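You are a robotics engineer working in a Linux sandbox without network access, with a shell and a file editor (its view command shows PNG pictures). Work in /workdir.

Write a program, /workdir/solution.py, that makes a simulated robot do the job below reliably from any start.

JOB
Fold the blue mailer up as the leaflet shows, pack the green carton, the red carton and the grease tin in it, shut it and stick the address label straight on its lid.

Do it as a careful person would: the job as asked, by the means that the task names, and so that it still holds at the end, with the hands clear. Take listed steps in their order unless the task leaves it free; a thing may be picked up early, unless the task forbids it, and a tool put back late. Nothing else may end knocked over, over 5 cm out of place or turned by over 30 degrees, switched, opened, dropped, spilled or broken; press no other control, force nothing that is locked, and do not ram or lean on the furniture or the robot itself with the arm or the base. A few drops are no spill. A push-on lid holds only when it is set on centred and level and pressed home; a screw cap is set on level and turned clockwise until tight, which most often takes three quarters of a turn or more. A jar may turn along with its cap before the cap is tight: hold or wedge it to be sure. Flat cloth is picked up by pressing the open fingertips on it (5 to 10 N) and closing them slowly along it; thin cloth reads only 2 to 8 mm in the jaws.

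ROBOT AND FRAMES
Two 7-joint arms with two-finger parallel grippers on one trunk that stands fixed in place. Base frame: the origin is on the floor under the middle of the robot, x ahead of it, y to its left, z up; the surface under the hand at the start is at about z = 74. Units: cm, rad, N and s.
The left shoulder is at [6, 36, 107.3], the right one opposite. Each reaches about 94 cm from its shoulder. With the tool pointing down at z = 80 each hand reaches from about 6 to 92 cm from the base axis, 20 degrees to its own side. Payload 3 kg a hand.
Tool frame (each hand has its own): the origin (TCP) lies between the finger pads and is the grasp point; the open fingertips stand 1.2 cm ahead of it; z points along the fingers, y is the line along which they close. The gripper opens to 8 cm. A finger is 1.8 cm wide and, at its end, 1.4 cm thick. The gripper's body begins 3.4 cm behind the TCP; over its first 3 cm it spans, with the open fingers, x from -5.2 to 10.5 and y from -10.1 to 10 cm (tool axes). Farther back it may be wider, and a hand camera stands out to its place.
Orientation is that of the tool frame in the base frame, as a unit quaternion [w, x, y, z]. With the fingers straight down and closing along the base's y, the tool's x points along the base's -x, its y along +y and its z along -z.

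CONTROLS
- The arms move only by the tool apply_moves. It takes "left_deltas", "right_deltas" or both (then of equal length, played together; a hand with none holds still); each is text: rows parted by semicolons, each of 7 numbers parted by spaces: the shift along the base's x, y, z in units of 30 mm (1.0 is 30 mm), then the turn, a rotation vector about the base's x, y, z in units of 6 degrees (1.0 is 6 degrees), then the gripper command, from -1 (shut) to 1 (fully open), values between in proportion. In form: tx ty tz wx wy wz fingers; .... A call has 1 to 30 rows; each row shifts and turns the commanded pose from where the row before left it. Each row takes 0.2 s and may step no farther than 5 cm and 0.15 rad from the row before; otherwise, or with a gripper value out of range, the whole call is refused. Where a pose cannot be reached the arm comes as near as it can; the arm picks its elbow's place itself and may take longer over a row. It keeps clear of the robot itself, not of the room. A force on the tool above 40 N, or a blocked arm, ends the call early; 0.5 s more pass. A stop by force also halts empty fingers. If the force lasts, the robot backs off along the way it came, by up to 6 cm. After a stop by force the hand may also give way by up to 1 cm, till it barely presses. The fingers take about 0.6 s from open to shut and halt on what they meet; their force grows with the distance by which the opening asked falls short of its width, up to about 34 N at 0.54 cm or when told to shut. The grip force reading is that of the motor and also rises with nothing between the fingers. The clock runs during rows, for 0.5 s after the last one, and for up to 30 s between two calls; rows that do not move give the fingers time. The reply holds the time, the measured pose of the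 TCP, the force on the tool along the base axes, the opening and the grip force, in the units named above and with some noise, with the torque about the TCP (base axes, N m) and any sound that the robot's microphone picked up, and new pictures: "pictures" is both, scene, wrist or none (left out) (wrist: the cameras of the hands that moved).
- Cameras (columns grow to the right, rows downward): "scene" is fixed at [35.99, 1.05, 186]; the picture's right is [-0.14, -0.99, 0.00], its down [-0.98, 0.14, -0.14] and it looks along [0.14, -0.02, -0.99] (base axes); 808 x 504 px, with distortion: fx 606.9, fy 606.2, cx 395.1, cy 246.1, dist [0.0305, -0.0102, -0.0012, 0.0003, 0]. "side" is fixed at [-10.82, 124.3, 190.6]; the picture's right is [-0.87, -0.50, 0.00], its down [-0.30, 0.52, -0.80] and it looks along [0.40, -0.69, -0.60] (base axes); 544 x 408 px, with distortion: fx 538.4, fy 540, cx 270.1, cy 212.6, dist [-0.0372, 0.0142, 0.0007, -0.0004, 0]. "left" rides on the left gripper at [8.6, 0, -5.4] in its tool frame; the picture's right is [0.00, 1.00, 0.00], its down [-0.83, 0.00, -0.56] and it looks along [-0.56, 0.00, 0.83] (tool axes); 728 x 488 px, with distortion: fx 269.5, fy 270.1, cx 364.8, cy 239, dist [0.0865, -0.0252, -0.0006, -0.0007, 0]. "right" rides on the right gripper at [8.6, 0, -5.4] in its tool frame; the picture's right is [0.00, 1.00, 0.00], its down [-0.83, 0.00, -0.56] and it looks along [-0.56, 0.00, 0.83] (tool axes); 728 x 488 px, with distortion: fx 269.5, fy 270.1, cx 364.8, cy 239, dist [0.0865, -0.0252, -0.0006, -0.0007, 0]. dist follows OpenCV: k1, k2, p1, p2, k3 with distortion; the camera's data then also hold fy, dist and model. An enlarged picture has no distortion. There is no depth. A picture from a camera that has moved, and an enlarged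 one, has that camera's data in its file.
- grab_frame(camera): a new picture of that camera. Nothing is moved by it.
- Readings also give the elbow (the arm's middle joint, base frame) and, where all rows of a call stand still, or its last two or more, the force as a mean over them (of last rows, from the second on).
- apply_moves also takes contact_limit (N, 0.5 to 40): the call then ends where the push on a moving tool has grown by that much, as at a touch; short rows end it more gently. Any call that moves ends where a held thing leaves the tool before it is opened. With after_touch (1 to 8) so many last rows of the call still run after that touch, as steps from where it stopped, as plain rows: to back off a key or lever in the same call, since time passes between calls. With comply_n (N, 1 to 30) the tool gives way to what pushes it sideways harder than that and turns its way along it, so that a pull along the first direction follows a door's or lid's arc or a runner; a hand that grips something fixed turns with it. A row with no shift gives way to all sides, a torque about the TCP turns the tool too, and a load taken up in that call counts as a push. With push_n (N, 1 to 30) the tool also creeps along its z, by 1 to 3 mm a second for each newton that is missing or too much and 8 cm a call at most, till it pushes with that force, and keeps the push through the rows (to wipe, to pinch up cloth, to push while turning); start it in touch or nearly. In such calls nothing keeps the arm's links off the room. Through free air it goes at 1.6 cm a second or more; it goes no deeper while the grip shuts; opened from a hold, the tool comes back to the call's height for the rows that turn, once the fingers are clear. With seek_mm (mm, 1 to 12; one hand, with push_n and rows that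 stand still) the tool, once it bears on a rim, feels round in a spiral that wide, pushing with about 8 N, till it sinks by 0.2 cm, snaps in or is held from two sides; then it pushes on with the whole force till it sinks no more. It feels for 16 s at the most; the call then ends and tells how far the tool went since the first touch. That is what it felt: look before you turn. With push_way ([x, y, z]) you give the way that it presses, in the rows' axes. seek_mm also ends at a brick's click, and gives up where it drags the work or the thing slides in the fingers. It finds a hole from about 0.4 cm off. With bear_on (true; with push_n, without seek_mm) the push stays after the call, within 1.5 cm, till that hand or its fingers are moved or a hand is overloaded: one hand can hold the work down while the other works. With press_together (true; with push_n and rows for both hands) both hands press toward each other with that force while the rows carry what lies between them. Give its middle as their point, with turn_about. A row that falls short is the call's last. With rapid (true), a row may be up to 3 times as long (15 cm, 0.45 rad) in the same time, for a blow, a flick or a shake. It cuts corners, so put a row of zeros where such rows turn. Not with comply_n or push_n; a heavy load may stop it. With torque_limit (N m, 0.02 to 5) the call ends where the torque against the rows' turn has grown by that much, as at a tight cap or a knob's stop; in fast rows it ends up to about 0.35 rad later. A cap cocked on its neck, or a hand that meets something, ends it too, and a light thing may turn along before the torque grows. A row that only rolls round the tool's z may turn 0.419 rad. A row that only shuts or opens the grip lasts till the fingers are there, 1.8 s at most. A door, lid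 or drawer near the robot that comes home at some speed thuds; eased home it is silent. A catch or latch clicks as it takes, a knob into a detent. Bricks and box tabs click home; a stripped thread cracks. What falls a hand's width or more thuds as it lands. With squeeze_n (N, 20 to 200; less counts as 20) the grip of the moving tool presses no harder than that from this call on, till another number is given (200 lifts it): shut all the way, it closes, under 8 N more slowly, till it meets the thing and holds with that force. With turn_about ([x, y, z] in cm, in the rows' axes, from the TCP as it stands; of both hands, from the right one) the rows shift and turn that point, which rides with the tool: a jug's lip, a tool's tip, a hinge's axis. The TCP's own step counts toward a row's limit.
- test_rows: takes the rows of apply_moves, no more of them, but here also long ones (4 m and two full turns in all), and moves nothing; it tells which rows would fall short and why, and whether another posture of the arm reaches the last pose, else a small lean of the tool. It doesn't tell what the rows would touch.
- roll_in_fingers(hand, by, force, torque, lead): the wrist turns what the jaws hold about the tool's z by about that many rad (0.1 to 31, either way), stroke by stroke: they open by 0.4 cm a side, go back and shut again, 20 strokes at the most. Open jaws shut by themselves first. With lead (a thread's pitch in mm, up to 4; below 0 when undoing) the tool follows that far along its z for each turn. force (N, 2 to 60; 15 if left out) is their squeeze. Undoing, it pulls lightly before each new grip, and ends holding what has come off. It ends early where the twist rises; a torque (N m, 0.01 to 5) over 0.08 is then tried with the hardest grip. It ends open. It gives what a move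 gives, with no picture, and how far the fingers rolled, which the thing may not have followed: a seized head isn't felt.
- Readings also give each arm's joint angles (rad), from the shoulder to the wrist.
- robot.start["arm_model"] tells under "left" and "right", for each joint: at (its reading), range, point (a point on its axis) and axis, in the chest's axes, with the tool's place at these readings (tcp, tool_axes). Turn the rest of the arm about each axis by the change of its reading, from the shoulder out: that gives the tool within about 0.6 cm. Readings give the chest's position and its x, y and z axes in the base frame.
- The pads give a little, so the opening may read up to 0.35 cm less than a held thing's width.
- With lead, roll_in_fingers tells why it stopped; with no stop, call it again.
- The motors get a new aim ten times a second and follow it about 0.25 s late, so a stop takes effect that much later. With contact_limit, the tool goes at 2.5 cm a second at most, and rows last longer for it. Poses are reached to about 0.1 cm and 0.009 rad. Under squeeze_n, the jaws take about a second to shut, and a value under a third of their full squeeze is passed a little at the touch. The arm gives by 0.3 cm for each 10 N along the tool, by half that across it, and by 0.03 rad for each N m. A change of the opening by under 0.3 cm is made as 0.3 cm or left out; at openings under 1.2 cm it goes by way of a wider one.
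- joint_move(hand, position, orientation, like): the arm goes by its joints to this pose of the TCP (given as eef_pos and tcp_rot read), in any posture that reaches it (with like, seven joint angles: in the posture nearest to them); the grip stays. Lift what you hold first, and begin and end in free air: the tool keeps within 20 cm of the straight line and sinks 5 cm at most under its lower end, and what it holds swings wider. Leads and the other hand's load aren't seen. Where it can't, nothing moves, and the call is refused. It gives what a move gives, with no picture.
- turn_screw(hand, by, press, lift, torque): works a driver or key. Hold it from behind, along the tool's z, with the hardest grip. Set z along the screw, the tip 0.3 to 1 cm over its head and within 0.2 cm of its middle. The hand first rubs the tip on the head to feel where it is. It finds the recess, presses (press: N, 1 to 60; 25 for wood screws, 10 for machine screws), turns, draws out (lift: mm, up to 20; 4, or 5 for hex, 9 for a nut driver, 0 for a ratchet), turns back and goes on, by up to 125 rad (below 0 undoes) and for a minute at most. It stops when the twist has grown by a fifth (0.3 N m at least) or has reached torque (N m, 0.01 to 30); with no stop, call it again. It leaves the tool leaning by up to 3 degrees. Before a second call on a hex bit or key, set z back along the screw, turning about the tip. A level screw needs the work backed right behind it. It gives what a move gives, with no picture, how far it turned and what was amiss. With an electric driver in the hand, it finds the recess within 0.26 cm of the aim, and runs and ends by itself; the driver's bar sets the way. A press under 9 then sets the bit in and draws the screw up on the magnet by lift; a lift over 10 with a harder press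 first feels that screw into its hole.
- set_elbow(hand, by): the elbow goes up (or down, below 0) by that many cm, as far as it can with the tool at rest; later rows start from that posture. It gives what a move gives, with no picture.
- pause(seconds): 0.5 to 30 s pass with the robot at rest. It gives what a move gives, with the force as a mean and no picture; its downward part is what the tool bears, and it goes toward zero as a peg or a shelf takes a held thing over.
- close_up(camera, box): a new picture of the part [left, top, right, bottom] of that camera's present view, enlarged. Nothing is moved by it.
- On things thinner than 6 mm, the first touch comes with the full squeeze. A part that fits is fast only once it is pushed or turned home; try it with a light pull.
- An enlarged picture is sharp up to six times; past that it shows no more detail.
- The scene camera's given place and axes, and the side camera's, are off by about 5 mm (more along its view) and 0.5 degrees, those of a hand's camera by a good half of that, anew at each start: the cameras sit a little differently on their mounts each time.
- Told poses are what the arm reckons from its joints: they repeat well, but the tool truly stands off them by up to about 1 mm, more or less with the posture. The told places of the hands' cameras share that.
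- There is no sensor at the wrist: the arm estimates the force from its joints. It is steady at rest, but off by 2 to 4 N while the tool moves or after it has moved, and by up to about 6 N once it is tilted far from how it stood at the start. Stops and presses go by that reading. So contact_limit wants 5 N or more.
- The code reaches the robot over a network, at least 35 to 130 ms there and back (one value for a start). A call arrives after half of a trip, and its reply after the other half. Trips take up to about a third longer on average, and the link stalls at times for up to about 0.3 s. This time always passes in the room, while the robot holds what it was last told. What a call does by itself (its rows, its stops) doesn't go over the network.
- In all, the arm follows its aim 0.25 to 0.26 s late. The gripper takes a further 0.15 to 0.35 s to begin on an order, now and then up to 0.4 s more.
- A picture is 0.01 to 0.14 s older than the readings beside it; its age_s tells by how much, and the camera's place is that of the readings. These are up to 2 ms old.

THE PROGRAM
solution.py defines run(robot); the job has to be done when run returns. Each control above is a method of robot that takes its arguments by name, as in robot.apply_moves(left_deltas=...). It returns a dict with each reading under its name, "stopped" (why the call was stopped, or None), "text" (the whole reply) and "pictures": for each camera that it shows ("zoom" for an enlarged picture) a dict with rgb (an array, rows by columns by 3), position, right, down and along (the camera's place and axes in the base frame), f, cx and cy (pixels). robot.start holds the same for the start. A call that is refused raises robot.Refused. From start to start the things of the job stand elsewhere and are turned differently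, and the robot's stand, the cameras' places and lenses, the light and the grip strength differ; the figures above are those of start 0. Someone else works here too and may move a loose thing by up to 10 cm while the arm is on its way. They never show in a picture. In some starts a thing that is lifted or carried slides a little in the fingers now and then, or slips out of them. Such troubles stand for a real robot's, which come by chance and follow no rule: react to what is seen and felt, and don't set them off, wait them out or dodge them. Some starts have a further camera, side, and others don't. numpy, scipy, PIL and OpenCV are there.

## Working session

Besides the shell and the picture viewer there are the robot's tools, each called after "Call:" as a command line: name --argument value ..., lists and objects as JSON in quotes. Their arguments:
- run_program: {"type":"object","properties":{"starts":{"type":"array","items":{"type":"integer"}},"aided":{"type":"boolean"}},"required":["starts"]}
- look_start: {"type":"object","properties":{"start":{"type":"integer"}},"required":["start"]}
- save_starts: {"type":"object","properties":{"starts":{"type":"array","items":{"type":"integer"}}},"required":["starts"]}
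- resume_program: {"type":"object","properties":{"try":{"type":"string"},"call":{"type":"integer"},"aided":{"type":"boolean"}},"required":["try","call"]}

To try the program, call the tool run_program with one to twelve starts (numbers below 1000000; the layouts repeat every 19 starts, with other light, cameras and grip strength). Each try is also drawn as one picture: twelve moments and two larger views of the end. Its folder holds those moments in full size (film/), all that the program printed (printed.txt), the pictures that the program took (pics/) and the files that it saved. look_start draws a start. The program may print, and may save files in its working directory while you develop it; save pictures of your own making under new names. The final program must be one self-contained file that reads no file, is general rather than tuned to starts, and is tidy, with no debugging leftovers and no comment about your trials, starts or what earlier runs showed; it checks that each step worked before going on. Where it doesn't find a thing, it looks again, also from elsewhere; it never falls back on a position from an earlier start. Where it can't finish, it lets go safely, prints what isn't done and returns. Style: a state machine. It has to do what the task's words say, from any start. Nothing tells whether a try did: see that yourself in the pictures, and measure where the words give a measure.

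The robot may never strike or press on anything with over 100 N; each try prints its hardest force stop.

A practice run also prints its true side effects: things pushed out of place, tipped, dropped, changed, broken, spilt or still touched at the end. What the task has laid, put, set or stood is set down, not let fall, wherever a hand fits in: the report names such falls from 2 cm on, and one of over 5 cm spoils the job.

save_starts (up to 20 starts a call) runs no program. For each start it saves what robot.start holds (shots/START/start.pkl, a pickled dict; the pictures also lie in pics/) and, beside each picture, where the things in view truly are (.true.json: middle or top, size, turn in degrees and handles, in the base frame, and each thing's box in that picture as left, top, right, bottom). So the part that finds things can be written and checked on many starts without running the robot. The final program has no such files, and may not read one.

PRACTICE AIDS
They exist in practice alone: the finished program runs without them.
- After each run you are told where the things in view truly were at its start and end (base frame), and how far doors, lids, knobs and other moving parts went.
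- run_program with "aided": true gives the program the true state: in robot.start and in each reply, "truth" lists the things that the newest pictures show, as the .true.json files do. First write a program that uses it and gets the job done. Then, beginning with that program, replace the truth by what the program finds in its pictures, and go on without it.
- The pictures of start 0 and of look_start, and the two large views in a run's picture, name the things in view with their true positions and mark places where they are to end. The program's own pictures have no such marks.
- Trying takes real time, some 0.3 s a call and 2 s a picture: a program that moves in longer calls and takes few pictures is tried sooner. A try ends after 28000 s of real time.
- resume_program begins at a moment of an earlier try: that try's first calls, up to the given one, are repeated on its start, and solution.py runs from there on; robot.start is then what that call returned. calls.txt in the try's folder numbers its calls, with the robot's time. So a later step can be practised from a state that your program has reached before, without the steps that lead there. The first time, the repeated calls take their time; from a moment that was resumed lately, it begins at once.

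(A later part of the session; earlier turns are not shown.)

Call:
run_program --starts '[41,42,43,46,47,48,50,51,52,53,55,56]' --aided true

```text
start 41: the program ran to its end; ended at 705 s after 380 calls; force stops 0; side effects: none; picture: runs/120_start41/film.png
truly, at the start (base frame, cm): blue mailer middle [35.5, 7.5, 74.1], turned -100.0 degrees; green carton middle [50.4, 41.0, 75.6], turned -81.0 degrees; blue mailer inside top [35.9, 7.5, 74.3], turned -100.0 degrees; red carton middle [42.7, 39.8, 75.6], turned -81.0 degrees; grease tin middle [35.2, 38.7, 75.6], turned -81.0 degrees; address label middle [45.2, -31.0, 81.5], turned -99.0 degrees; order board middle [42.5, 39.8, 74.4], turned -81.0 degrees; blue mailer left inner wall middle [39.2, 28.0, 74.1], turned to 0.0 degrees (shut 90.0, open 0.0); blue mailer left wall top middle [38.6, 24.4, 74.1], turned to 0.0 degrees (shut 90.0, open 0.0); blue mailer right back ear middle [42.3, -5.9, 74.1], turned to 0.0 degrees (shut 90.0, open 0.0); orange towel middle [59.8, 61.0, 75.9], its own corners [[56.8, 56.2, 74.3], [51.2, 64.6, 74.3], [54.7, 65.9, 78.0], [72.1, 52.5, 74.3]], 36% lying open; blue mailer right outer wall middle [33.2, -5.6, 74.1], turned to -0.0 degrees (shut 90.0, open 0.0); blue mailer right wall top middle [32.5, -9.3, 74.1], turned to 0.0 degrees (shut 90.0, open 0.0); blue mailer back wall middle [44.5, 5.9, 74.1], turned to -0.0 degrees (shut 90.0, open 0.0); blue mailer right lid wing middle [51.3, -6.7, 74.1], turned to 0.0 degrees (shut 90.0, open 0.0); blue mailer left outer wall middle [37.9, 20.6, 74.1], turned to -0.0 degrees (shut 90.0, open 0.0)
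truly, at the end (base frame, cm): blue mailer middle [57.1, 0.1, 74.1], turned -90.0 degrees; green carton middle [57.7, -2.9, 75.1], turned 0.0 degrees; blue mailer inside top [57.5, 0.1, 74.3], turned -90.0 degrees; red carton middle [57.8, 3.0, 75.1], turned 0.0 degrees; grease tin middle [57.1, 0.0, 76.7], turned 99.0 degrees; address label middle [57.4, -1.8, 81.0], turned -90.0 degrees; label feeder middle [49.5, -31.6, 77.7], turned -99.0 degrees; teal swim shirt middle [63.7, -52.9, 77.2], its own corners (two of the hem, then the upper outer ends) [[71.6, -52.5, 74.1], [64.4, -53.3, 74.1], [58.8, -43.1, 74.1], [69.2, -60.6, 74.1]], the middle of its top edge [55.3, -50.7, 74.5], 21% lying open; order board middle [42.5, 39.8, 74.4], turned -81.0 degrees; blue mailer left wall top middle [57.1, 9.6, 81.0], turned to 92.2 degrees (shut 90.0, open 0.0); blue mailer right wall top middle [57.1, -9.4, 81.1], turned to 89.3 degrees (shut 90.0, open 0.0); orange towel middle [59.8, 61.0, 75.9], its own corners [[56.8, 56.2, 74.3], [51.2, 64.6, 74.3], [54.7, 65.9, 78.0], [72.1, 52.5, 74.3]], 36% lying open; blue mailer left outer wall middle [57.1, 9.9, 77.6], turned to 89.6 degrees (shut 90.0, open 0.0); blue mailer right outer wall middle [57.1, -9.8, 77.6], turned to 89.6 degrees (shut 90.0, open 0.0); blue mailer left back ear middle [60.1, 9.6, 77.4], turned to 89.5 degrees (shut 90.0, open 0.0); blue mailer left lid wing middle [57.2, 8.6, 78.3], turned to 93.8 degrees (shut 90.0, open 0.0)
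truly, parts that move: blue mailer left inner wall turns from 90 (shut) to 0 (open) degrees: 0 at the start, 0 to 109.9 on the way, 87.2 at the end; blue mailer left wall top turns from 90 (shut) to 0 (open) degrees: 0 at the start, -0.6 to 98.3 on the way, 92.2 at the end; blue mailer right back ear turns from 90 (shut) to 0 (open) degrees: 0 at the start, -1.2 to 144.9 on the way, 89.5 at the end; blue mailer right outer wall turns from 90 (shut) to 0 (open) degrees: -0 at the start, -0.2 to 90.4 on the way, 89.6 at the end; blue mailer right wall top turns from 90 (shut) to 0 (open) degrees: 0 at the start, 0 to 98.7 on the way, 89.3 at the end; blue mailer back wall turns from 90 (shut) to 0 (open) degrees: -0 at the start, -0 to 91.1 on the way, 91 at the end; blue mailer right lid wing turns from 90 (shut) to 0 (open) degrees: 0 at the start, 0 to 158.9 on the way, 91.8 at the end; blue mailer left outer wall turns from 90 (shut) to 0 (open) degrees: -0 at the start, -0.3 to 90.4 on the way, 89.6 at the end

start 42: the program ran to its end; ended at 634 s after 411 calls; force stops 0; side effects: none; picture: runs/120_start42/film.png
truly, at the start (base frame, cm): blue mailer middle [41.6, -3.1, 74.1], turned -74.0 degrees; green carton middle [48.9, 30.4, 75.6], turned 96.0 degrees; blue mailer inside top [42.0, -3.0, 74.3], turned -74.0 degrees; red carton middle [56.7, 31.3, 75.6], turned 96.0 degrees; grease tin middle [64.2, 32.1, 75.6], turned 96.0 degrees; address label middle [45.9, -39.7, 81.5], turned -90.0 degrees; blue mailer right back ear middle [53.6, -12.1, 74.1], turned to 0.0 degrees (shut 90.0, open 0.0); blue mailer right outer wall middle [45.4, -15.8, 74.1], turned to -0.0 degrees (shut 90.0, open 0.0); blue mailer right wall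 top middle [46.5, -19.5, 74.1], turned to 0.0 degrees (shut 90.0, open 0.0); blue mailer right inner wall middle [47.5, -23.0, 74.1], turned to 0.0 degrees (shut 90.0, open 0.0); order board middle [56.9, 31.3, 74.4], turned 96.0 degrees; blue mailer right lid wing middle [62.1, -8.8, 74.1], turned to 0.0 degrees (shut 90.0, open 0.0); blue mailer right front ear middle [36.4, -17.1, 74.1], turned to -0.0 degrees (shut 90.0, open 0.0); blue mailer back wall middle [50.4, -0.5, 74.1], turned to -0.0 degrees (shut 90.0, open 0.0); blue mailer left back ear middle [46.9, 11.0, 74.1], turned to 0.0 degrees (shut 90.0, open 0.0); blue mailer left lid wing middle [55.8, 12.8, 74.1], turned to 0.0 degrees (shut 90.0, open 0.0)
truly, at the end (base frame, cm): blue mailer middle [57.0, -0.1, 74.1], turned -90.0 degrees; green carton middle [52.5, 12.5, 76.5], turned 180.0 degrees; blue mailer inside top [57.4, -0.1, 74.3], turned -90.0 degrees; red carton middle [56.7, 31.3, 75.6], turned 96.0 degrees; grease tin middle [64.2, 32.1, 75.6], turned 96.0 degrees; address label middle [45.9, -39.7, 81.5], turned -90.0 degrees; label feeder middle [50.2, -39.8, 77.7], turned -90.0 degrees; order board middle [56.9, 31.3, 74.4], turned 96.0 degrees; blue mailer right lid wing middle [62.7, -11.3, 86.5], turned to 1.3 degrees (shut 90.0, open 0.0); blue mailer left lid wing middle [62.8, 11.2, 86.5], turned to 0.1 degrees (shut 90.0, open 0.0); orange towel middle [64.7, 51.0, 75.9], its own corners [[61.8, 46.2, 74.3], [56.1, 54.6, 74.3], [59.7, 55.9, 78.0], [77.1, 42.6, 74.3]], 36% lying open; blue mailer right wall top middle [57.0, -9.6, 81.1], turned to 83.5 degrees (shut 90.0, open 0.0); blue mailer left wall top middle [57.1, 9.4, 81.1], turned to 80.2 degrees (shut 90.0, open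 0.0); blue mailer tuck flap middle [62.7, -0.1, 95.1], turned to 1.0 degrees (shut 90.0, open 0.0); teal swim shirt middle [68.7, -62.9, 77.2], its own corners (two of the hem, then the upper outer ends) [[76.6, -62.4, 74.1], [69.4, -63.3, 74.1], [63.8, -53.1, 74.1], [74.2, -70.6, 74.1]], the middle of its top edge [60.3, -60.7, 74.5], 21% lying open; blue mailer right outer wall middle [57.0, -9.9, 77.6], turned to 89.6 degrees (shut 90.0, open 0.0)
truly, parts that move: blue mailer right back ear turns from 90 (shut) to 0 (open) degrees: 0 at the start, -1.2 to 146.6 on the way, 89.5 at the end; blue mailer right outer wall turns from 90 (shut) to 0 (open) degrees: -0 at the start, -0 to 90.4 on the way, 89.6 at the end; blue mailer right wall top turns from 90 (shut) to 0 (open) degrees: 0 at the start, 0 to 98.6 on the way, 83.5 at the end; blue mailer right inner wall turns from 90 (shut) to 0 (open) degrees: 0 at the start, 0 to 104.9 on the way, 95.9 at the end; blue mailer right lid wing turns from 90 (shut) to 0 (open) degrees: 0 at the start, 0 to 3 on the way, 1.3 at the end; blue mailer right front ear turns from 90 (shut) to 0 (open) degrees: -0 at the start, -20.4 to 133.6 on the way, 89.5 at the end; blue mailer back wall turns from 90 (shut) to 0 (open) degrees: -0 at the start, -0 to 90.9 on the way, 89.3 at the end; blue mailer left back ear turns from 90 (shut) to 0 (open) degrees: 0 at the start, -2.9 to 139.1 on the way, 89.5 at the end
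place: the green carton has slipped out of the left hand
pick: the green carton is not seen
pick: the green carton is not seen
pick: the green carton is not seen
pick: the green carton is not seen
pick: the green carton does not stay in sight and in place
pick: the green carton does not stay in sight and in place
pick: the green carton does not stay in sight and in place
pick: the green carton does not stay in sight and in place
pick: the green carton does not stay in sight and in place
pick: the green carton does not stay in sight and in place
pick: the green carton does not stay in sight and in place
pick: the green carton does not stay in sight and in place
pick: the green carton does not stay in sight and in place
pick: the green carton does not stay in sight and in place
Not done: pack the green carton, pack the red carton, pack the grease tin, shut the lid, stick the label

start 43: the program ran to its end; ended at 793 s after 426 calls; force stops 1, the hardest at 40 N; side effects: none; picture: runs/120_start43/film.png
truly, at the start (base frame, cm): blue mailer middle [46.9, 9.5, 74.1], turned -95.0 degrees; green carton middle [51.8, 42.3, 75.6], turned 82.0 degrees; blue mailer inside top [47.3, 9.4, 74.3], turned -95.0 degrees; red carton middle [59.5, 41.2, 75.6], turned 82.0 degrees; grease tin middle [67.0, 40.2, 75.6], turned 82.0 degrees; address label middle [48.2, -30.2, 81.5], turned -97.0 degrees; blue mailer right back ear middle [54.8, -3.3, 74.1], turned to 0.0 degrees (shut 90.0, open 0.0); blue mailer right lid wing middle [63.9, -3.3, 74.1], turned to 0.0 degrees (shut 90.0, open 0.0); blue mailer right wall top middle [45.5, -7.6, 74.1], turned to 0.0 degrees (shut 90.0, open 0.0); blue mailer right inner wall middle [45.1, -11.3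, 74.1], turned to 0.0 degrees (shut 90.0, open 0.0); blue mailer right outer wall middle [45.8, -3.8, 74.1], turned to -0.0 degrees (shut 90.0, open 0.0); label feeder middle [52.5, -30.7, 77.7], turned -97.0 degrees; blue mailer lid middle [64.9, 7.9, 74.1], turned to -0.0 degrees (shut 90.0, open 0.0); order board middle [59.7, 41.2, 74.4], turned 82.0 degrees; blue mailer back wall middle [56.0, 8.7, 74.1], turned to -0.0 degrees (shut 90.0, open 0.0); blue mailer left inner wall middle [48.7, 30.2, 74.1], turned to 0.0 degrees (shut 90.0, open 0.0)
truly, at the end (base frame, cm): blue mailer middle [57.3, 0.2, 74.1], turned -89.0 degrees; green carton middle [58.2, -2.6, 75.1], turned -180.0 degrees; blue mailer inside top [57.7, 0.2, 74.3], turned -89.0 degrees; red carton middle [58.2, 3.5, 75.1], turned -179.0 degrees; grease tin middle [56.9, 0.4, 76.7], turned -97.0 degrees; address label middle [57.5, -1.7, 81.0], turned -89.0 degrees; label feeder middle [52.5, -30.7, 77.7], turned -97.0 degrees; order board middle [59.7, 41.2, 74.4], turned 82.0 degrees; teal swim shirt middle [68.7, -52.9, 77.2], its own corners (two of the hem, then the upper outer ends) [[76.6, -52.5, 74.1], [69.4, -53.3, 74.1], [63.8, -43.1, 74.1], [74.2, -60.6, 74.1]], the middle of its top edge [60.3, -50.7, 74.5], 21% lying open; blue mailer left wall top middle [57.2, 9.8, 81.1], turned to 80.6 degrees (shut 90.0, open 0.0); blue mailer right wall top middle [57.4, -9.3, 81.1], turned to 82.7 degrees (shut 90.0, open 0.0); orange towel middle [64.8, 61.0, 75.9], its own corners [[61.8, 56.2, 74.3], [56.2, 64.6, 74.3], [59.7, 65.9, 78.0], [77.1, 52.5, 74.3]], 36% lying open; blue mailer left outer wall middle [57.2, 10.1, 77.6], turned to 89.7 degrees (shut 90.0, open 0.0); blue mailer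 right outer wall middle [57.4, -9.6, 77.6], turned to 89.6 degrees (shut 90.0, open 0.0); blue mailer left inner wall middle [57.2, 9.4, 77.8], turned to 98.7 degrees (shut 90.0, open 0.0); blue mailer left back ear middle [60.2, 9.8, 77.4], turned to 89.5 degrees (shut 90.0, open 0.0)
truly, parts that move: blue mailer right back ear turns from 90 (shut) to 0 (open) degrees: 0 at the start, -1.2 to 143.1 on the way, 89.5 at the end; blue mailer right lid wing turns from 90 (shut) to 0 (open) degrees: 0 at the start, 0 to 158.6 on the way, 92.3 at the end; blue mailer right wall top turns from 90 (shut) to 0 (open) degrees: 0 at the start, 0 to 98 on the way, 82.7 at the end; blue mailer right inner wall turns from 90 (shut) to 0 (open) degrees: 0 at the start, 0 to 106.7 on the way, 96.7 at the end; blue mailer right outer wall turns from 90 (shut) to 0 (open) degrees: -0 at the start, -0 to 90.4 on the way, 89.6 at the end; blue mailer lid turns from 90 (shut) to 0 (open) degrees: -0 at the start, -2.1 to 91.5 on the way, 91.5 at the end; blue mailer back wall turns from 90 (shut) to 0 (open) degrees: -0 at the start, -0 to 91.1 on the way, 90.9 at the end; blue mailer left inner wall turns from 90 (shut) to 0 (open) degrees: 0 at the start, 0 to 110.6 on the way, 98.7 at the end
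side_wall: stopped in row 3 (right hand): the force on the tool passed its limit at 40 N (the readings are from after the stop); the commanded pose is now the measured one

start 46: the program ran to its end; ended at 589 s after 410 calls; force stops 0; side effects: none; picture: runs/120_start46/film.png
truly, at the start (base frame, cm): blue mailer middle [56.4, 8.1, 74.1], turned -94.0 degrees; green carton middle [58.7, 38.4, 75.6], turned -177.0 degrees; blue mailer inside top [56.8, 8.0, 74.3], turned -94.0 degrees; red carton middle [58.3, 46.2, 75.6], turned -177.0 degrees; grease tin middle [57.9, 53.8, 75.6], turned -177.0 degrees; address label middle [64.0, -29.9, 81.5], turned -85.0 degrees; blue mailer right back ear middle [64.5, -4.6, 74.1], turned to 0.0 degrees (shut 90.0, open 0.0); blue mailer right outer wall middle [55.5, -5.2, 74.1], turned to -0.0 degrees (shut 90.0, open 0.0); blue mailer back wall middle [65.5, 7.4, 74.1], turned to -0.0 degrees (shut 90.0, open 0.0); blue mailer right wall top middle [55.2, -9.0, 74.1], turned to 0.0 degrees (shut 90.0, open 0.0); blue mailer right lid wing middle [73.6, -4.5, 74.1], turned to 0.0 degrees (shut 90.0, open 0.0); blue mailer right inner wall middle [54.9, -12.7, 74.1], turned to 0.0 degrees (shut 90.0, open 0.0); blue mailer left front ear middle [48.4, 20.7, 74.1], turned to -0.0 degrees (shut 90.0, open 0.0); blue mailer lid middle [74.4, 6.8, 74.1], turned to -0.0 degrees (shut 90.0, open 0.0); order board middle [58.3, 46.4, 74.4], turned -177.0 degrees; blue mailer left inner wall middle [58.0, 28.8, 74.1], turned to 0.0 degrees (shut 90.0, open 0.0)
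truly, at the end (base frame, cm): blue mailer middle [57.0, 0.0, 74.1], turned -90.0 degrees; green carton middle [57.7, -2.9, 75.1], turned 179.0 degrees; blue mailer inside top [57.4, 0.0, 74.3], turned -90.0 degrees; red carton middle [58.3, 46.2, 75.6], turned -177.0 degrees; grease tin middle [57.9, 53.8, 75.6], turned -177.0 degrees; address label middle [64.0, -29.9, 81.5], turned -85.0 degrees; label feeder middle [68.3, -29.5, 77.7], turned -85.0 degrees; blue mailer left lid wing middle [62.7, 11.3, 86.5], turned to 0.2 degrees (shut 90.0, open 0.0); order board middle [58.3, 46.4, 74.4], turned -177.0 degrees; blue mailer right lid wing middle [62.6, -11.2, 86.5], turned to 1.3 degrees (shut 90.0, open 0.0); blue mailer left wall top middle [57.0, 9.5, 81.1], turned to 81.5 degrees (shut 90.0, open 0.0); blue mailer right wall top middle [57.0, -9.5, 81.1], turned to 85.2 degrees (shut 90.0, open 0.0); teal swim shirt middle [78.7, -52.9, 77.2], its own corners (two of the hem, then the upper outer ends) [[86.6, -52.5, 74.1], [79.4, -53.3, 74.1], [73.8, -43.1, 74.1], [84.2, -60.6, 74.1]], the middle of its top edge [70.3, -50.7, 74.5], 21% lying open; blue mailer tuck flap middle [62.7, 0.0, 95.1], turned to 1.1 degrees (shut 90.0, open 0.0); blue mailer left outer wall middle [57.0, 9.9, 77.6], turned to 89.7 degrees (shut 90.0, open 0.0); blue mailer right outer wall middle [57.0, -9.8, 77.6], turned to 89.6 degrees (shut 90.0, open 0.0)
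truly, parts that move: blue mailer right back ear turns from 90 (shut) to 0 (open) degrees: 0 at the start, -1.2 to 143.7 on the way, 89.5 at the end; blue mailer right outer wall turns from 90 (shut) to 0 (open) degrees: -0 at the start, -0 to 90.4 on the way, 89.6 at the end; blue mailer back wall turns from 90 (shut) to 0 (open) degrees: -0 at the start, -0 to 91 on the way, 89.3 at the end; blue mailer right wall top turns from 90 (shut) to 0 (open) degrees: 0 at the start, -0.1 to 98 on the way, 85.2 at the end; blue mailer right lid wing turns from 90 (shut) to 0 (open) degrees: 0 at the start, 0 to 3.3 on the way, 1.3 at the end; blue mailer right inner wall turns from 90 (shut) to 0 (open) degrees: 0 at the start, -0.1 to 109.2 on the way, 94.2 at the end; blue mailer left front ear turns from 90 (shut) to 0 (open) degrees: -0 at the start, -24.1 to 131.3 on the way, 89.5 at the end; blue mailer lid turns from 90 (shut) to 0 (open) degrees: -0 at the start, -0 to 12.5 on the way, 0.8 at the end
pick: the red carton is not seen
pick: the red carton is not seen
pick: the red carton is not seen
pick: the red carton is not seen
pick: the red carton is not seen
pick: the red carton is not seen
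pick: the red carton is not seen
pick: the red carton is not seen
pick: the red carton is not seen
pick: the red carton is not seen
pick: the red carton is not seen
pick: the red carton is not seen
pick: the red carton is not seen
Not done: pack the red carton, pack the grease tin, shut the lid, stick the label

start 47: the program ran to its end; ended at 762 s after 395 calls; force stops 0; side effects: none; picture: runs/120_start47/film.png
truly, at the start (base frame, cm): blue mailer middle [46.0, 3.1, 74.1], turned -100.0 degrees; green carton middle [55.3, 35.2, 75.6], turned -85.0 degrees; blue mailer inside top [46.4, 3.0, 74.3], turned -100.0 degrees; red carton middle [47.5, 34.5, 75.6], turned -85.0 degrees; grease tin middle [39.9, 33.9, 75.6], turned -85.0 degrees; address label middle [47.0, -31.1, 81.5], turned -101.0 degrees; blue mailer right outer wall middle [43.8, -10.0, 74.1], turned to -0.0 degrees (shut 90.0, open 0.0); blue mailer right back ear middle [52.8, -10.3, 74.1], turned to 0.0 degrees (shut 90.0, open 0.0); blue mailer right wall top middle [43.1, -13.8, 74.1], turned to 0.0 degrees (shut 90.0, open 0.0); order board middle [47.3, 34.5, 74.4], turned -85.0 degrees; blue mailer back wall middle [55.0, 1.6, 74.1], turned to -0.0 degrees (shut 90.0, open 0.0); blue mailer right inner wall middle [42.5, -17.4, 74.1], turned to 0.0 degrees (shut 90.0, open 0.0); blue mailer right front ear middle [35.1, -7.2, 74.1], turned to -0.0 degrees (shut 90.0, open 0.0); blue mailer right lid wing middle [61.9, -11.0, 74.1], turned to 0.0 degrees (shut 90.0, open 0.0); blue mailer front wall middle [37.0, 4.6, 74.1], turned to 0.0 degrees (shut 90.0, open 0.0); blue mailer lid middle [63.8, 0.1, 74.1], turned to -0.0 degrees (shut 90.0, open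 0.0)
truly, at the end (base frame, cm): blue mailer middle [57.1, -0.1, 74.1], turned -88.0 degrees; green carton middle [58.0, -3.1, 75.1], turned 2.0 degrees; blue mailer inside top [57.5, -0.1, 74.3], turned -88.0 degrees; red carton middle [57.7, 2.8, 75.1], turned 2.0 degrees; grease tin middle [56.9, -0.2, 76.7], turned 96.0 degrees; address label middle [57.3, -2.1, 81.0], turned -88.0 degrees; label feeder middle [51.3, -31.9, 77.7], turned -101.0 degrees; order board middle [47.3, 34.5, 74.4], turned -85.0 degrees; orange towel middle [64.7, 56.0, 75.9], its own corners [[61.8, 51.2, 74.3], [56.1, 59.6, 74.3], [59.7, 60.9, 78.0], [77.1, 47.6, 74.3]], 36% lying open; teal swim shirt middle [68.7, -57.9, 77.2], its own corners (two of the hem, then the upper outer ends) [[76.6, -57.4, 74.1], [69.4, -58.3, 74.1], [63.8, -48.1, 74.1], [74.2, -65.6, 74.1]], the middle of its top edge [60.3, -55.7, 74.5], 21% lying open; blue mailer right wall top middle [57.4, -9.6, 81.1], turned to 81.8 degrees (shut 90.0, open 0.0); blue mailer left wall top middle [56.8, 9.4, 81.1], turned to 80.9 degrees (shut 90.0, open 0.0); blue mailer right outer wall middle [57.4, -9.9, 77.6], turned to 89.7 degrees (shut 90.0, open 0.0); blue mailer left outer wall middle [56.8, 9.8, 77.6], turned to 89.7 degrees (shut 90.0, open 0.0); blue mailer right inner wall middle [57.3, -9.2, 77.8], turned to 97.6 degrees (shut 90.0, open 0.0); blue mailer right lid wing middle [57.5, -8.7, 78.3], turned to 92.2 degrees (shut 90.0, open 0.0)
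truly, parts that move: blue mailer right outer wall turns from 90 (shut) to 0 (open) degrees: -0 at the start, -0 to 90.4 on the way, 89.7 at the end; blue mailer right back ear turns from 90 (shut) to 0 (open) degrees: 0 at the start, -1.2 to 147.1 on the way, 89.5 at the end; blue mailer right wall top turns from 90 (shut) to 0 (open) degrees: 0 at the start, 0 to 98.8 on the way, 81.8 at the end; blue mailer back wall turns from 90 (shut) to 0 (open) degrees: -0 at the start, -0 to 91.1 on the way, 90.9 at the end; blue mailer right inner wall turns from 90 (shut) to 0 (open) degrees: 0 at the start, 0 to 103.2 on the way, 97.6 at the end; blue mailer right front ear turns from 90 (shut) to 0 (open) degrees: -0 at the start, -25.4 to 134.1 on the way, 89.5 at the end; blue mailer right lid wing turns from 90 (shut) to 0 (open) degrees: 0 at the start, 0 to 157.6 on the way, 92.2 at the end; blue mailer front wall turns from 90 (shut) to 0 (open) degrees: 0 at the start, 0 to 145.7 on the way, 89.4 at the end

start 48: the program ran to its end; ended at 771 s after 391 calls; force stops 0; side effects: none; picture: runs/120_start48/film.png
truly, at the start (base frame, cm): blue mailer middle [56.6, -2.1, 74.1], turned -100.0 degrees; green carton middle [65.3, 30.2, 75.6], turned -90.0 degrees; blue mailer inside top [57.0, -2.1, 74.3], turned -100.0 degrees; red carton middle [57.5, 30.2, 75.6], turned -90.0 degrees; grease tin middle [49.9, 30.3, 75.6], turned -90.0 degrees; address label middle [54.9, -37.3, 81.5], turned -99.0 degrees; blue mailer right outer wall middle [54.3, -15.2, 74.1], turned to -0.0 degrees (shut 90.0, open 0.0); blue mailer right wall top middle [53.6, -18.9, 74.1], turned to 0.0 degrees (shut 90.0, open 0.0); blue mailer right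 back ear middle [63.3, -15.4, 74.1], turned to 0.0 degrees (shut 90.0, open 0.0); blue mailer right inner wall middle [53.0, -22.6, 74.1], turned to 0.0 degrees (shut 90.0, open 0.0); blue mailer right front ear middle [45.7, -12.3, 74.1], turned to -0.0 degrees (shut 90.0, open 0.0); blue mailer back wall middle [65.5, -3.6, 74.1], turned to -0.0 degrees (shut 90.0, open 0.0); blue mailer right lid wing middle [72.4, -16.3, 74.1], turned to 0.0 degrees (shut 90.0, open 0.0); label feeder middle [59.1, -38.0, 77.7], turned -99.0 degrees; blue mailer front wall middle [47.6, -0.5, 74.1], turned to 0.0 degrees (shut 90.0, open 0.0); blue mailer lid middle [74.3, -5.2, 74.1], turned to -0.0 degrees (shut 90.0, open 0.0)
truly, at the end (base frame, cm): blue mailer middle [56.8, -0.1, 74.1], turned -92.0 degrees; green carton middle [57.2, -3.2, 75.1], turned -2.0 degrees; blue mailer inside top [57.2, -0.1, 74.3], turned -92.0 degrees; red carton middle [57.6, 2.8, 75.1], turned -1.0 degrees; grease tin middle [56.7, -0.2, 76.7], turned 88.0 degrees; address label middle [56.9, -2.2, 81.0], turned -91.0 degrees; label feeder middle [59.1, -38.0, 77.7], turned -99.0 degrees; order board middle [57.3, 30.2, 74.4], turned -90.0 degrees; orange towel middle [74.7, 51.0, 75.9], its own corners [[71.8, 46.2, 74.3], [66.1, 54.6, 74.3], [69.7, 55.9, 78.0], [87.1, 42.6, 74.3]], 36% lying open; blue mailer right wall top middle [56.5, -9.6, 81.1], turned to 81.5 degrees (shut 90.0, open 0.0); blue mailer left wall top middle [57.0, 9.4, 81.1], turned to 80.9 degrees (shut 90.0, open 0.0); blue mailer right outer wall middle [56.5, -10.0, 77.6], turned to 89.7 degrees (shut 90.0, open 0.0); blue mailer left outer wall middle [57.0, 9.7, 77.6], turned to 89.7 degrees (shut 90.0, open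 0.0); blue mailer right back ear middle [59.6, -9.7, 77.4], turned to 89.5 degrees (shut 90.0, open 0.0); blue mailer right inner wall middle [56.5, -9.3, 77.8], turned to 97.8 degrees (shut 90.0, open 0.0); blue mailer left inner wall middle [57.0, 9.0, 77.8], turned to 98.4 degrees (shut 90.0, open 0.0)
truly, parts that move: blue mailer right outer wall turns from 90 (shut) to 0 (open) degrees: -0 at the start, -0 to 90.3 on the way, 89.7 at the end; blue mailer right wall top turns from 90 (shut) to 0 (open) degrees: 0 at the start, 0 to 90.3 on the way, 81.5 at the end; blue mailer right back ear turns from 90 (shut) to 0 (open) degrees: 0 at the start, -1.2 to 143.1 on the way, 89.5 at the end; blue mailer right inner wall turns from 90 (shut) to 0 (open) degrees: 0 at the start, 0 to 110.6 on the way, 97.8 at the end; blue mailer right front ear turns from 90 (shut) to 0 (open) degrees: -0 at the start, -27.6 to 132.7 on the way, 89.5 at the end; blue mailer back wall turns from 90 (shut) to 0 (open) degrees: -0 at the start, -0 to 91.1 on the way, 90.9 at the end; blue mailer right lid wing turns from 90 (shut) to 0 (open) degrees: 0 at the start, 0 to 159.4 on the way, 92.5 at the end; blue mailer front wall turns from 90 (shut) to 0 (open) degrees: 0 at the start, 0 to 146.4 on the way, 89.4 at the end

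start 50: the program ran to its end; ended at 705 s after 376 calls; force stops 0; side effects: none; picture: runs/120_start50/film.png
truly, at the start (base frame, cm): blue mailer middle [55.1, -4.8, 74.1], turned -95.0 degrees; green carton middle [49.8, 25.7, 75.6], turned 96.0 degrees; blue mailer inside top [55.5, -4.8, 74.3], turned -95.0 degrees; red carton middle [57.5, 26.5, 75.6], turned 96.0 degrees; grease tin middle [65.1, 27.2, 75.6], turned 96.0 degrees; address label middle [56.4, -44.8, 81.5], turned -79.0 degrees; blue mailer right wall top middle [53.6, -21.8, 74.1], turned to 0.0 degrees (shut 90.0, open 0.0); blue mailer right inner wall middle [53.3, -25.5, 74.1], turned to 0.0 degrees (shut 90.0, open 0.0); blue mailer right outer wall middle [53.9, -18.0, 74.1], turned to -0.0 degrees (shut 90.0, open 0.0); blue mailer right back ear middle [63.0, -17.5, 74.1], turned to 0.0 degrees (shut 90.0, open 0.0); blue mailer right front ear middle [45.1, -15.9, 74.1], turned to -0.0 degrees (shut 90.0, open 0.0); order board middle [57.7, 26.5, 74.4], turned 96.0 degrees; label feeder middle [60.6, -43.9, 77.7], turned -79.0 degrees; blue mailer right lid wing middle [72.1, -17.5, 74.1], turned to 0.0 degrees (shut 90.0, open 0.0); blue mailer back wall middle [64.2, -5.5, 74.1], turned to -0.0 degrees (shut 90.0, open 0.0); blue mailer left inner wall middle [56.9, 16.0, 74.1], turned to 0.0 degrees (shut 90.0, open 0.0)
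truly, at the end (base frame, cm): blue mailer middle [56.7, -2.8, 74.1], turned -89.0 degrees; green carton middle [57.5, -5.8, 75.1], turned -180.0 degrees; blue mailer inside top [57.1, -2.8, 74.3], turned -89.0 degrees; red carton middle [57.4, 0.0, 75.1], turned -180.0 degrees; address label middle [57.0, -4.9, 81.0], turned -89.0 degrees; label feeder middle [60.6, -43.9, 77.7], turned -79.0 degrees; order board middle [57.7, 26.5, 74.4], turned 96.0 degrees; orange towel middle [74.7, 46.0, 75.9], its own corners [[71.8, 41.2, 74.3], [66.1, 49.6, 74.3], [69.7, 50.9, 78.0], [87.1, 37.6, 74.3]], 36% lying open; blue mailer right wall top middle [56.8, -12.3, 81.1], turned to 82.7 degrees (shut 90.0, open 0.0); blue mailer right outer wall middle [56.8, -12.6, 77.6], turned to 89.6 degrees (shut 90.0, open 0.0); blue mailer right lid wing middle [57.0, -11.4, 78.3], turned to 92.8 degrees (shut 90.0, open 0.0); blue mailer right inner wall middle [56.8, -11.9, 77.7], turned to 96.7 degrees (shut 90.0, open 0.0); blue mailer right back ear middle [59.9, -12.3, 77.4], turned to 89.5 degrees (shut 90.0, open 0.0); blue mailer right front ear middle [53.7, -12.3, 77.5], turned to 89.5 degrees (shut 90.0, open 0.0); blue mailer left wall top middle [56.6, 6.7, 81.1], turned to 82.7 degrees (shut 90.0, open 0.0); blue mailer left outer wall middle [56.6, 7.1, 77.6], turned to 89.6 degrees (shut 90.0, open 0.0)
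truly, parts that move: blue mailer right wall top turns from 90 (shut) to 0 (open) degrees: 0 at the start, 0 to 98.3 on the way, 82.7 at the end; blue mailer right inner wall turns from 90 (shut) to 0 (open) degrees: 0 at the start, 0 to 107.3 on the way, 96.7 at the end; blue mailer right outer wall turns from 90 (shut) to 0 (open) degrees: -0 at the start, -0 to 90.4 on the way, 89.6 at the end; blue mailer right back ear turns from 90 (shut) to 0 (open) degrees: 0 at the start, -1.2 to 142.1 on the way, 89.5 at the end; blue mailer right front ear turns from 90 (shut) to 0 (open) degrees: -0 at the start, -25.3 to 132.9 on the way, 89.5 at the end; blue mailer right lid wing turns from 90 (shut) to 0 (open) degrees: 0 at the start, 0 to 159.1 on the way, 92.8 at the end; blue mailer back wall turns from 90 (shut) to 0 (open) degrees: -0 at the start, -0 to 91.1 on the way, 90.9 at the end; blue mailer left inner wall turns from 90 (shut) to 0 (open) degrees: 0 at the start, 0 to 107.4 on the way, 96.7 at the end

start 51: the program ran to its end; ended at 735 s after 384 calls; force stops 0; side effects: none; picture: runs/120_start51/film.png
truly, at the start (base frame, cm): blue mailer middle [52.3, -2.0, 74.1], turned -116.0 degrees; green carton middle [54.5, 28.8, 75.6], turned 83.0 degrees; blue mailer inside top [52.7, -2.2, 74.3], turned -116.0 degrees; red carton middle [62.3, 27.9, 75.6], turned 83.0 degrees; grease tin middle [69.8, 27.0, 75.6], turned 83.0 degrees; address label middle [54.0, -44.9, 81.5], turned -76.0 degrees; blue mailer right wall top middle [44.9, -17.4, 74.1], turned to 0.0 degrees (shut 90.0, open 0.0); blue mailer right inner wall middle [43.3, -20.8, 74.1], turned to 0.0 degrees (shut 90.0, open 0.0); blue mailer right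 outer wall middle [46.5, -14.0, 74.1], turned to -0.0 degrees (shut 90.0, open 0.0); order board middle [62.5, 27.8, 74.4], turned 83.0 degrees; blue mailer right back ear middle [55.2, -16.7, 74.1], turned to 0.0 degrees (shut 90.0, open 0.0); blue mailer right front ear middle [39.0, -9.0, 74.1], turned to -0.0 degrees (shut 90.0, open 0.0); orange towel middle [74.7, 46.0, 75.9], its own corners [[71.8, 41.2, 74.3], [66.1, 49.6, 74.3], [69.7, 50.9, 78.0], [87.1, 37.6, 74.3]], 36% lying open; blue mailer right lid wing middle [63.7, -20.0, 74.1], turned to 0.0 degrees (shut 90.0, open 0.0); blue mailer back wall middle [60.5, -6.0, 74.1], turned to -0.0 degrees (shut 90.0, open 0.0); blue mailer left inner wall middle [61.3, 16.7, 74.1], turned to 0.0 degrees (shut 90.0, open 0.0)
truly, at the end (base frame, cm): blue mailer middle [57.0, -0.6, 74.1], turned -88.0 degrees; green carton middle [57.7, -3.6, 75.1], turned -179.0 degrees; blue mailer inside top [57.4, -0.6, 74.3], turned -88.0 degrees; red carton middle [57.6, 2.4, 75.1], turned -178.0 degrees; grease tin middle [56.8, -0.6, 76.7], turned -95.0 degrees; address label middle [57.3, -2.7, 81.0], turned -89.0 degrees; label feeder middle [58.2, -43.8, 77.7], turned -76.0 degrees; order board middle [62.5, 27.8, 74.4], turned 83.0 degrees; orange towel middle [74.7, 46.0, 75.9], its own corners [[71.8, 41.2, 74.3], [66.1, 49.6, 74.3], [69.7, 50.9, 78.0], [87.1, 37.6, 74.3]], 36% lying open; blue mailer right wall top middle [57.3, -10.1, 81.1], turned to 80.9 degrees (shut 90.0, open 0.0); blue mailer left wall top middle [56.7, 8.9, 81.1], turned to 81.2 degrees (shut 90.0, open 0.0); blue mailer right outer wall middle [57.3, -10.4, 77.6], turned to 89.7 degrees (shut 90.0, open 0.0); blue mailer right inner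 wall middle [57.3, -9.7, 77.8], turned to 98.4 degrees (shut 90.0, open 0.0); blue mailer right lid wing middle [57.5, -9.2, 78.3], turned to 92.6 degrees (shut 90.0, open 0.0); blue mailer right front ear middle [54.2, -10.2, 77.5], turned to 89.5 degrees (shut 90.0, open 0.0); blue mailer right back ear middle [60.4, -10.0, 77.4], turned to 89.5 degrees (shut 90.0, open 0.0)
truly, parts that move: blue mailer right wall top turns from 90 (shut) to 0 (open) degrees: 0 at the start, 0 to 97.9 on the way, 80.9 at the end; blue mailer right inner wall turns from 90 (shut) to 0 (open) degrees: 0 at the start, 0 to 112.1 on the way, 98.4 at the end; blue mailer right outer wall turns from 90 (shut) to 0 (open) degrees: -0 at the start, -0 to 90.4 on the way, 89.7 at the end; blue mailer right back ear turns from 90 (shut) to 0 (open) degrees: 0 at the start, -1.2 to 144.9 on the way, 89.5 at the end; blue mailer right front ear turns from 90 (shut) to 0 (open) degrees: -0 at the start, -26.9 to 133.3 on the way, 89.5 at the end; blue mailer right lid wing turns from 90 (shut) to 0 (open) degrees: 0 at the start, 0 to 159.6 on the way, 92.6 at the end; blue mailer back wall turns from 90 (shut) to 0 (open) degrees: -0 at the start, -0 to 91.1 on the way, 90.9 at the end; blue mailer left inner wall turns from 90 (shut) to 0 (open) degrees: 0 at the start, 0 to 110.1 on the way, 98.2 at the end

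start 52: the program ran to its end; ended at 733 s after 405 calls; force stops 0; side effects: none; picture: runs/120_start52/film.png
truly, at the start (base frame, cm): blue mailer middle [51.8, -2.1, 74.1], turned -97.0 degrees; green carton middle [53.8, 49.3, 75.6], turned -32.0 degrees; blue mailer inside top [52.2, -2.1, 74.3], turned -97.0 degrees; red carton middle [49.6, 42.7, 75.6], turned -32.0 degrees; grease tin middle [45.6, 36.3, 75.6], turned -32.0 degrees; address label middle [59.1, -28.8, 81.5], turned -100.0 degrees; blue mailer front wall middle [42.8, -1.0, 74.1], turned to 0.0 degrees (shut 90.0, open 0.0); order board middle [49.5, 42.6, 74.4], turned -32.0 degrees; blue mailer right front ear middle [41.5, -13.0, 74.1], turned to -0.0 degrees (shut 90.0, open 0.0); blue mailer right outer wall middle [50.3, -15.3, 74.1], turned to -0.0 degrees (shut 90.0, open 0.0); blue mailer back wall middle [60.9, -3.1, 74.1], turned to -0.0 degrees (shut 90.0, open 0.0); blue mailer right wall top middle [49.9, -19.0, 74.1], turned to 0.0 degrees (shut 90.0, open 0.0); blue mailer right back ear middle [59.3, -15.0, 74.1], turned to 0.0 degrees (shut 90.0, open 0.0); blue mailer left front ear middle [44.3, 10.9, 74.1], turned to -0.0 degrees (shut 90.0, open 0.0); blue mailer left outer wall middle [53.3, 11.2, 74.1], turned to -0.0 degrees (shut 90.0, open 0.0); blue mailer right inner wall middle [49.4, -22.7, 74.1], turned to 0.0 degrees (shut 90.0, open 0.0)
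truly, at the end (base frame, cm): blue mailer middle [56.3, 0.1, 74.1], turned -89.0 degrees; green carton middle [57.2, -2.6, 75.1], turned 1.0 degrees; blue mailer inside top [56.7, 0.1, 74.3], turned -89.0 degrees; red carton middle [57.1, 3.1, 75.1], turned 1.0 degrees; grease tin middle [56.0, 0.1, 76.7], turned 149.0 degrees; address label middle [56.5, -1.9, 81.0], turned -89.0 degrees; label feeder middle [63.3, -29.5, 77.7], turned -100.0 degrees; order board middle [49.5, 42.6, 74.4], turned -32.0 degrees; teal swim shirt middle [73.7, -52.9, 77.2], its own corners (two of the hem, then the upper outer ends) [[81.6, -52.4, 74.1], [74.4, -53.3, 74.1], [68.8, -43.1, 74.1], [79.2, -60.6, 74.1]], the middle of its top edge [65.3, -50.7, 74.5], 21% lying open; blue mailer left wall top middle [56.2, 9.6, 81.1], turned to 82.1 degrees (shut 90.0, open 0.0); blue mailer right wall top middle [56.5, -9.4, 81.1], turned to 83.1 degrees (shut 90.0, open 0.0); orange towel middle [69.7, 61.0, 75.9], its own corners [[66.8, 56.2, 74.3], [61.1, 64.6, 74.3], [64.7, 65.9, 78.0], [82.1, 52.6, 74.3]], 36% lying open; blue mailer left outer wall middle [56.2, 9.9, 77.6], turned to 89.7 degrees (shut 90.0, open 0.0); blue mailer right outer wall middle [56.5, -9.8, 77.6], turned to 89.6 degrees (shut 90.0, open 0.0); blue mailer left back ear middle [59.2, 9.6, 77.4], turned to 89.5 degrees (shut 90.0, open 0.0); blue mailer left inner wall middle [56.2, 9.2, 77.7], turned to 97.2 degrees (shut 90.0, open 0.0)
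truly, parts that move: blue mailer front wall turns from 90 (shut) to 0 (open) degrees: 0 at the start, 0 to 145.1 on the way, 89.4 at the end; blue mailer right front ear turns from 90 (shut) to 0 (open) degrees: -0 at the start, -23.7 to 136.6 on the way, 89.5 at the end; blue mailer right outer wall turns from 90 (shut) to 0 (open) degrees: -0 at the start, -0 to 90.3 on the way, 89.6 at the end; blue mailer back wall turns from 90 (shut) to 0 (open) degrees: -0 at the start, -0 to 91.1 on the way, 90.9 at the end; blue mailer right wall top turns from 90 (shut) to 0 (open) degrees: 0 at the start, 0 to 98.9 on the way, 83.1 at the end; blue mailer right back ear turns from 90 (shut) to 0 (open) degrees: 0 at the start, -1.2 to 145.3 on the way, 89.5 at the end; blue mailer left front ear turns from 90 (shut) to 0 (open) degrees: -0 at the start, -23.7 to 130.7 on the way, 89.5 at the end; blue mailer left outer wall turns from 90 (shut) to 0 (open) degrees: -0 at the start, -0 to 90.4 on the way, 89.7 at the end

start 53: the program ran to its end; ended at 705 s after 380 calls; force stops 0; side effects: none; picture: runs/120_start53/film.png
truly, at the start (base frame, cm): blue mailer middle [58.1, -2.9, 74.1], turned -80.0 degrees; green carton middle [55.6, 26.8, 75.6], turned 177.0 degrees; blue mailer inside top [58.5, -2.9, 74.3], turned -80.0 degrees; red carton middle [56.0, 34.6, 75.6], turned 177.0 degrees; grease tin middle [56.4, 42.1, 75.6], turned 177.0 degrees; address label middle [64.0, -36.2, 81.5], turned -88.0 degrees; blue mailer right front ear middle [51.4, -16.3, 74.1], turned to -0.0 degrees (shut 90.0, open 0.0); blue mailer front wall middle [49.2, -4.5, 74.1], turned to 0.0 degrees (shut 90.0, open 0.0); blue mailer right outer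 wall middle [60.4, -16.0, 74.1], turned to -0.0 degrees (shut 90.0, open 0.0); blue mailer right wall top middle [61.1, -19.8, 74.1], turned to 0.0 degrees (shut 90.0, open 0.0); blue mailer right inner wall middle [61.7, -23.4, 74.1], turned to 0.0 degrees (shut 90.0, open 0.0); blue mailer right back ear middle [69.0, -13.2, 74.1], turned to 0.0 degrees (shut 90.0, open 0.0); blue mailer back wall middle [67.1, -1.4, 74.1], turned to -0.0 degrees (shut 90.0, open 0.0); order board middle [56.0, 34.8, 74.4], turned 177.0 degrees; blue mailer left front ear middle [47.2, 7.3, 74.1], turned to -0.0 degrees (shut 90.0, open 0.0); blue mailer left outer wall middle [55.8, 10.1, 74.1], turned to -0.0 degrees (shut 90.0, open 0.0)
truly, at the end (base frame, cm): blue mailer middle [56.8, -0.2, 74.1], turned -90.0 degrees; green carton middle [57.6, -3.2, 75.1], turned 180.0 degrees; blue mailer inside top [57.2, -0.2, 74.3], turned -90.0 degrees; red carton middle [57.5, 2.7, 75.1], turned -179.0 degrees; grease tin middle [56.5, -0.3, 76.7], turned -2.0 degrees; address label middle [57.1, -2.2, 81.0], turned -89.0 degrees; label feeder middle [68.3, -36.1, 77.7], turned -88.0 degrees; order board middle [56.0, 34.8, 74.4], turned 177.0 degrees; orange towel middle [74.7, 51.0, 75.9], its own corners [[71.8, 46.2, 74.3], [66.1, 54.6, 74.3], [69.7, 55.9, 78.0], [87.1, 42.6, 74.3]], 36% lying open; blue mailer right wall top middle [56.8, -9.7, 81.0], turned to 92.6 degrees (shut 90.0, open 0.0); blue mailer left wall top middle [56.7, 9.3, 81.1], turned to 89.4 degrees (shut 90.0, open 0.0); blue mailer right outer wall middle [56.8, -10.0, 77.6], turned to 89.6 degrees (shut 90.0, open 0.0); blue mailer left outer wall middle [56.7, 9.7, 77.6], turned to 89.6 degrees (shut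 90.0, open 0.0); blue mailer right lid wing middle [57.0, -8.8, 78.3], turned to 92.6 degrees (shut 90.0, open 0.0); blue mailer right back ear middle [59.9, -9.7, 77.4], turned to 89.5 degrees (shut 90.0, open 0.0); blue mailer right inner wall middle [56.8, -9.3, 77.6], turned to 86.8 degrees (shut 90.0, open 0.0)
truly, parts that move: blue mailer right front ear turns from 90 (shut) to 0 (open) degrees: -0 at the start, -26 to 133.6 on the way, 89.5 at the end; blue mailer front wall turns from 90 (shut) to 0 (open) degrees: 0 at the start, 0 to 145.9 on the way, 89.4 at the end; blue mailer right outer wall turns from 90 (shut) to 0 (open) degrees: -0 at the start, -0 to 90.3 on the way, 89.6 at the end; blue mailer right wall top turns from 90 (shut) to 0 (open) degrees: 0 at the start, 0 to 99.1 on the way, 92.6 at the end; blue mailer right inner wall turns from 90 (shut) to 0 (open) degrees: 0 at the start, 0 to 103.8 on the way, 86.8 at the end; blue mailer right back ear turns from 90 (shut) to 0 (open) degrees: 0 at the start, -1.2 to 145.7 on the way, 89.5 at the end; blue mailer back wall turns from 90 (shut) to 0 (open) degrees: -0 at the start, -0 to 91.1 on the way, 90.9 at the end; blue mailer left front ear turns from 90 (shut) to 0 (open) degrees: -0 at the start, -26 to 133.3 on the way, 89.5 at the end

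start 55: the program ran to its end; ended at 997 s after 666 calls; force stops 0; side effects: none; picture: runs/120_start55/film.png
truly, at the start (base frame, cm): blue mailer middle [46.3, 6.4, 74.1], turned -72.0 degrees; green carton middle [61.0, 40.8, 75.6], turned -96.0 degrees; blue mailer inside top [46.6, 6.5, 74.3], turned -72.0 degrees; red carton middle [53.3, 41.6, 75.6], turned -96.0 degrees; grease tin middle [45.7, 42.4, 75.6], turned -96.0 degrees; address label middle [50.1, -26.1, 81.5], turned -121.0 degrees; order board middle [53.1, 41.6, 74.4], turned -96.0 degrees; blue mailer right front ear middle [41.3, -7.8, 74.1], turned to -0.0 degrees (shut 90.0, open 0.0); blue mailer right outer wall middle [50.3, -6.3, 74.1], turned to -0.0 degrees (shut 90.0, open 0.0); blue mailer front wall middle [37.6, 3.6, 74.1], turned to 0.0 degrees (shut 90.0, open 0.0); blue mailer right wall top middle [51.4, -9.9, 74.1], turned to 0.0 degrees (shut 90.0, open 0.0); blue mailer left inner wall middle [40.0, 26.2, 74.1], turned to 0.0 degrees (shut 90.0, open 0.0); blue mailer right inner wall middle [52.5, -13.5, 74.1], turned to 0.0 degrees (shut 90.0, open 0.0); blue mailer left wall top middle [41.1, 22.7, 74.1], turned to 0.0 degrees (shut 90.0, open 0.0); blue mailer left back ear middle [51.2, 20.5, 74.1], turned to 0.0 degrees (shut 90.0, open 0.0); blue mailer right back ear middle [58.4, -2.4, 74.1], turned to 0.0 degrees (shut 90.0, open 0.0)
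truly, at the end (base frame, cm): blue mailer middle [56.3, 0.5, 74.1], turned -91.0 degrees; green carton middle [56.9, -2.5, 75.1], turned -3.0 degrees; red carton middle [57.1, 3.5, 75.1], turned -2.0 degrees; grease tin middle [56.1, 0.6, 76.7], turned 82.0 degrees; address label middle [72.5, -39.0, 74.4], turned -102.0 degrees; label feeder middle [53.9, -28.3, 77.7], turned -121.0 degrees; order board middle [53.1, 41.6, 74.4], turned -96.0 degrees; teal swim shirt middle [73.7, -52.9, 77.2], its own corners (two of the hem, then the upper outer ends) [[81.6, -52.4, 74.1], [74.4, -53.3, 74.1], [68.8, -43.1, 74.1], [79.2, -60.6, 74.1]], the middle of its top edge [65.3, -50.7, 74.5], 21% lying open; blue mailer left wall top middle [56.5, 10.0, 81.1], turned to 82.6 degrees (shut 90.0, open 0.0); blue mailer right wall top middle [56.2, -9.0, 81.1], turned to 82.0 degrees (shut 90.0, open 0.0); blue mailer left outer wall middle [56.5, 10.4, 77.6], turned to 89.6 degrees (shut 90.0, open 0.0); orange towel middle [69.7, 61.0, 75.9], its own corners [[66.8, 56.2, 74.3], [61.1, 64.6, 74.3], [64.7, 65.9, 78.0], [82.1, 52.6, 74.3]], 36% lying open; blue mailer left inner wall middle [56.5, 9.7, 77.7], turned to 96.7 degrees (shut 90.0, open 0.0); blue mailer left back ear middle [59.6, 10.0, 77.4], turned to 89.5 degrees (shut 90.0, open 0.0); blue mailer left lid wing middle [56.7, 9.0, 78.3], turned to 93.7 degrees (shut 90.0, open 0.0); blue mailer left front ear middle [53.3, 10.1, 77.5], turned to 89.5 degrees (shut 90.0, open 0.0)
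truly, parts that move: blue mailer right front ear turns from 90 (shut) to 0 (open) degrees: -0 at the start, -22.8 to 130.7 on the way, 89.5 at the end; blue mailer right outer wall turns from 90 (shut) to 0 (open) degrees: -0 at the start, -0 to 90.3 on the way, 89.7 at the end; blue mailer front wall turns from 90 (shut) to 0 (open) degrees: 0 at the start, 0 to 144.8 on the way, 89.4 at the end; blue mailer right wall top turns from 90 (shut) to 0 (open) degrees: 0 at the start, 0 to 98.1 on the way, 82 at the end; blue mailer left inner wall turns from 90 (shut) to 0 (open) degrees: 0 at the start, 0 to 105.9 on the way, 96.7 at the end; blue mailer right inner wall turns from 90 (shut) to 0 (open) degrees: 0 at the start, 0 to 107.2 on the way, 97.3 at the end; blue mailer left wall top turns from 90 (shut) to 0 (open) degrees: 0 at the start, -0.5 to 97.5 on the way, 82.6 at the end; blue mailer left back ear turns from 90 (shut) to 0 (open) degrees: 0 at the start, -2.8 to 139.8 on the way, 89.5 at the end
pick: the grease tin is not in the left hand
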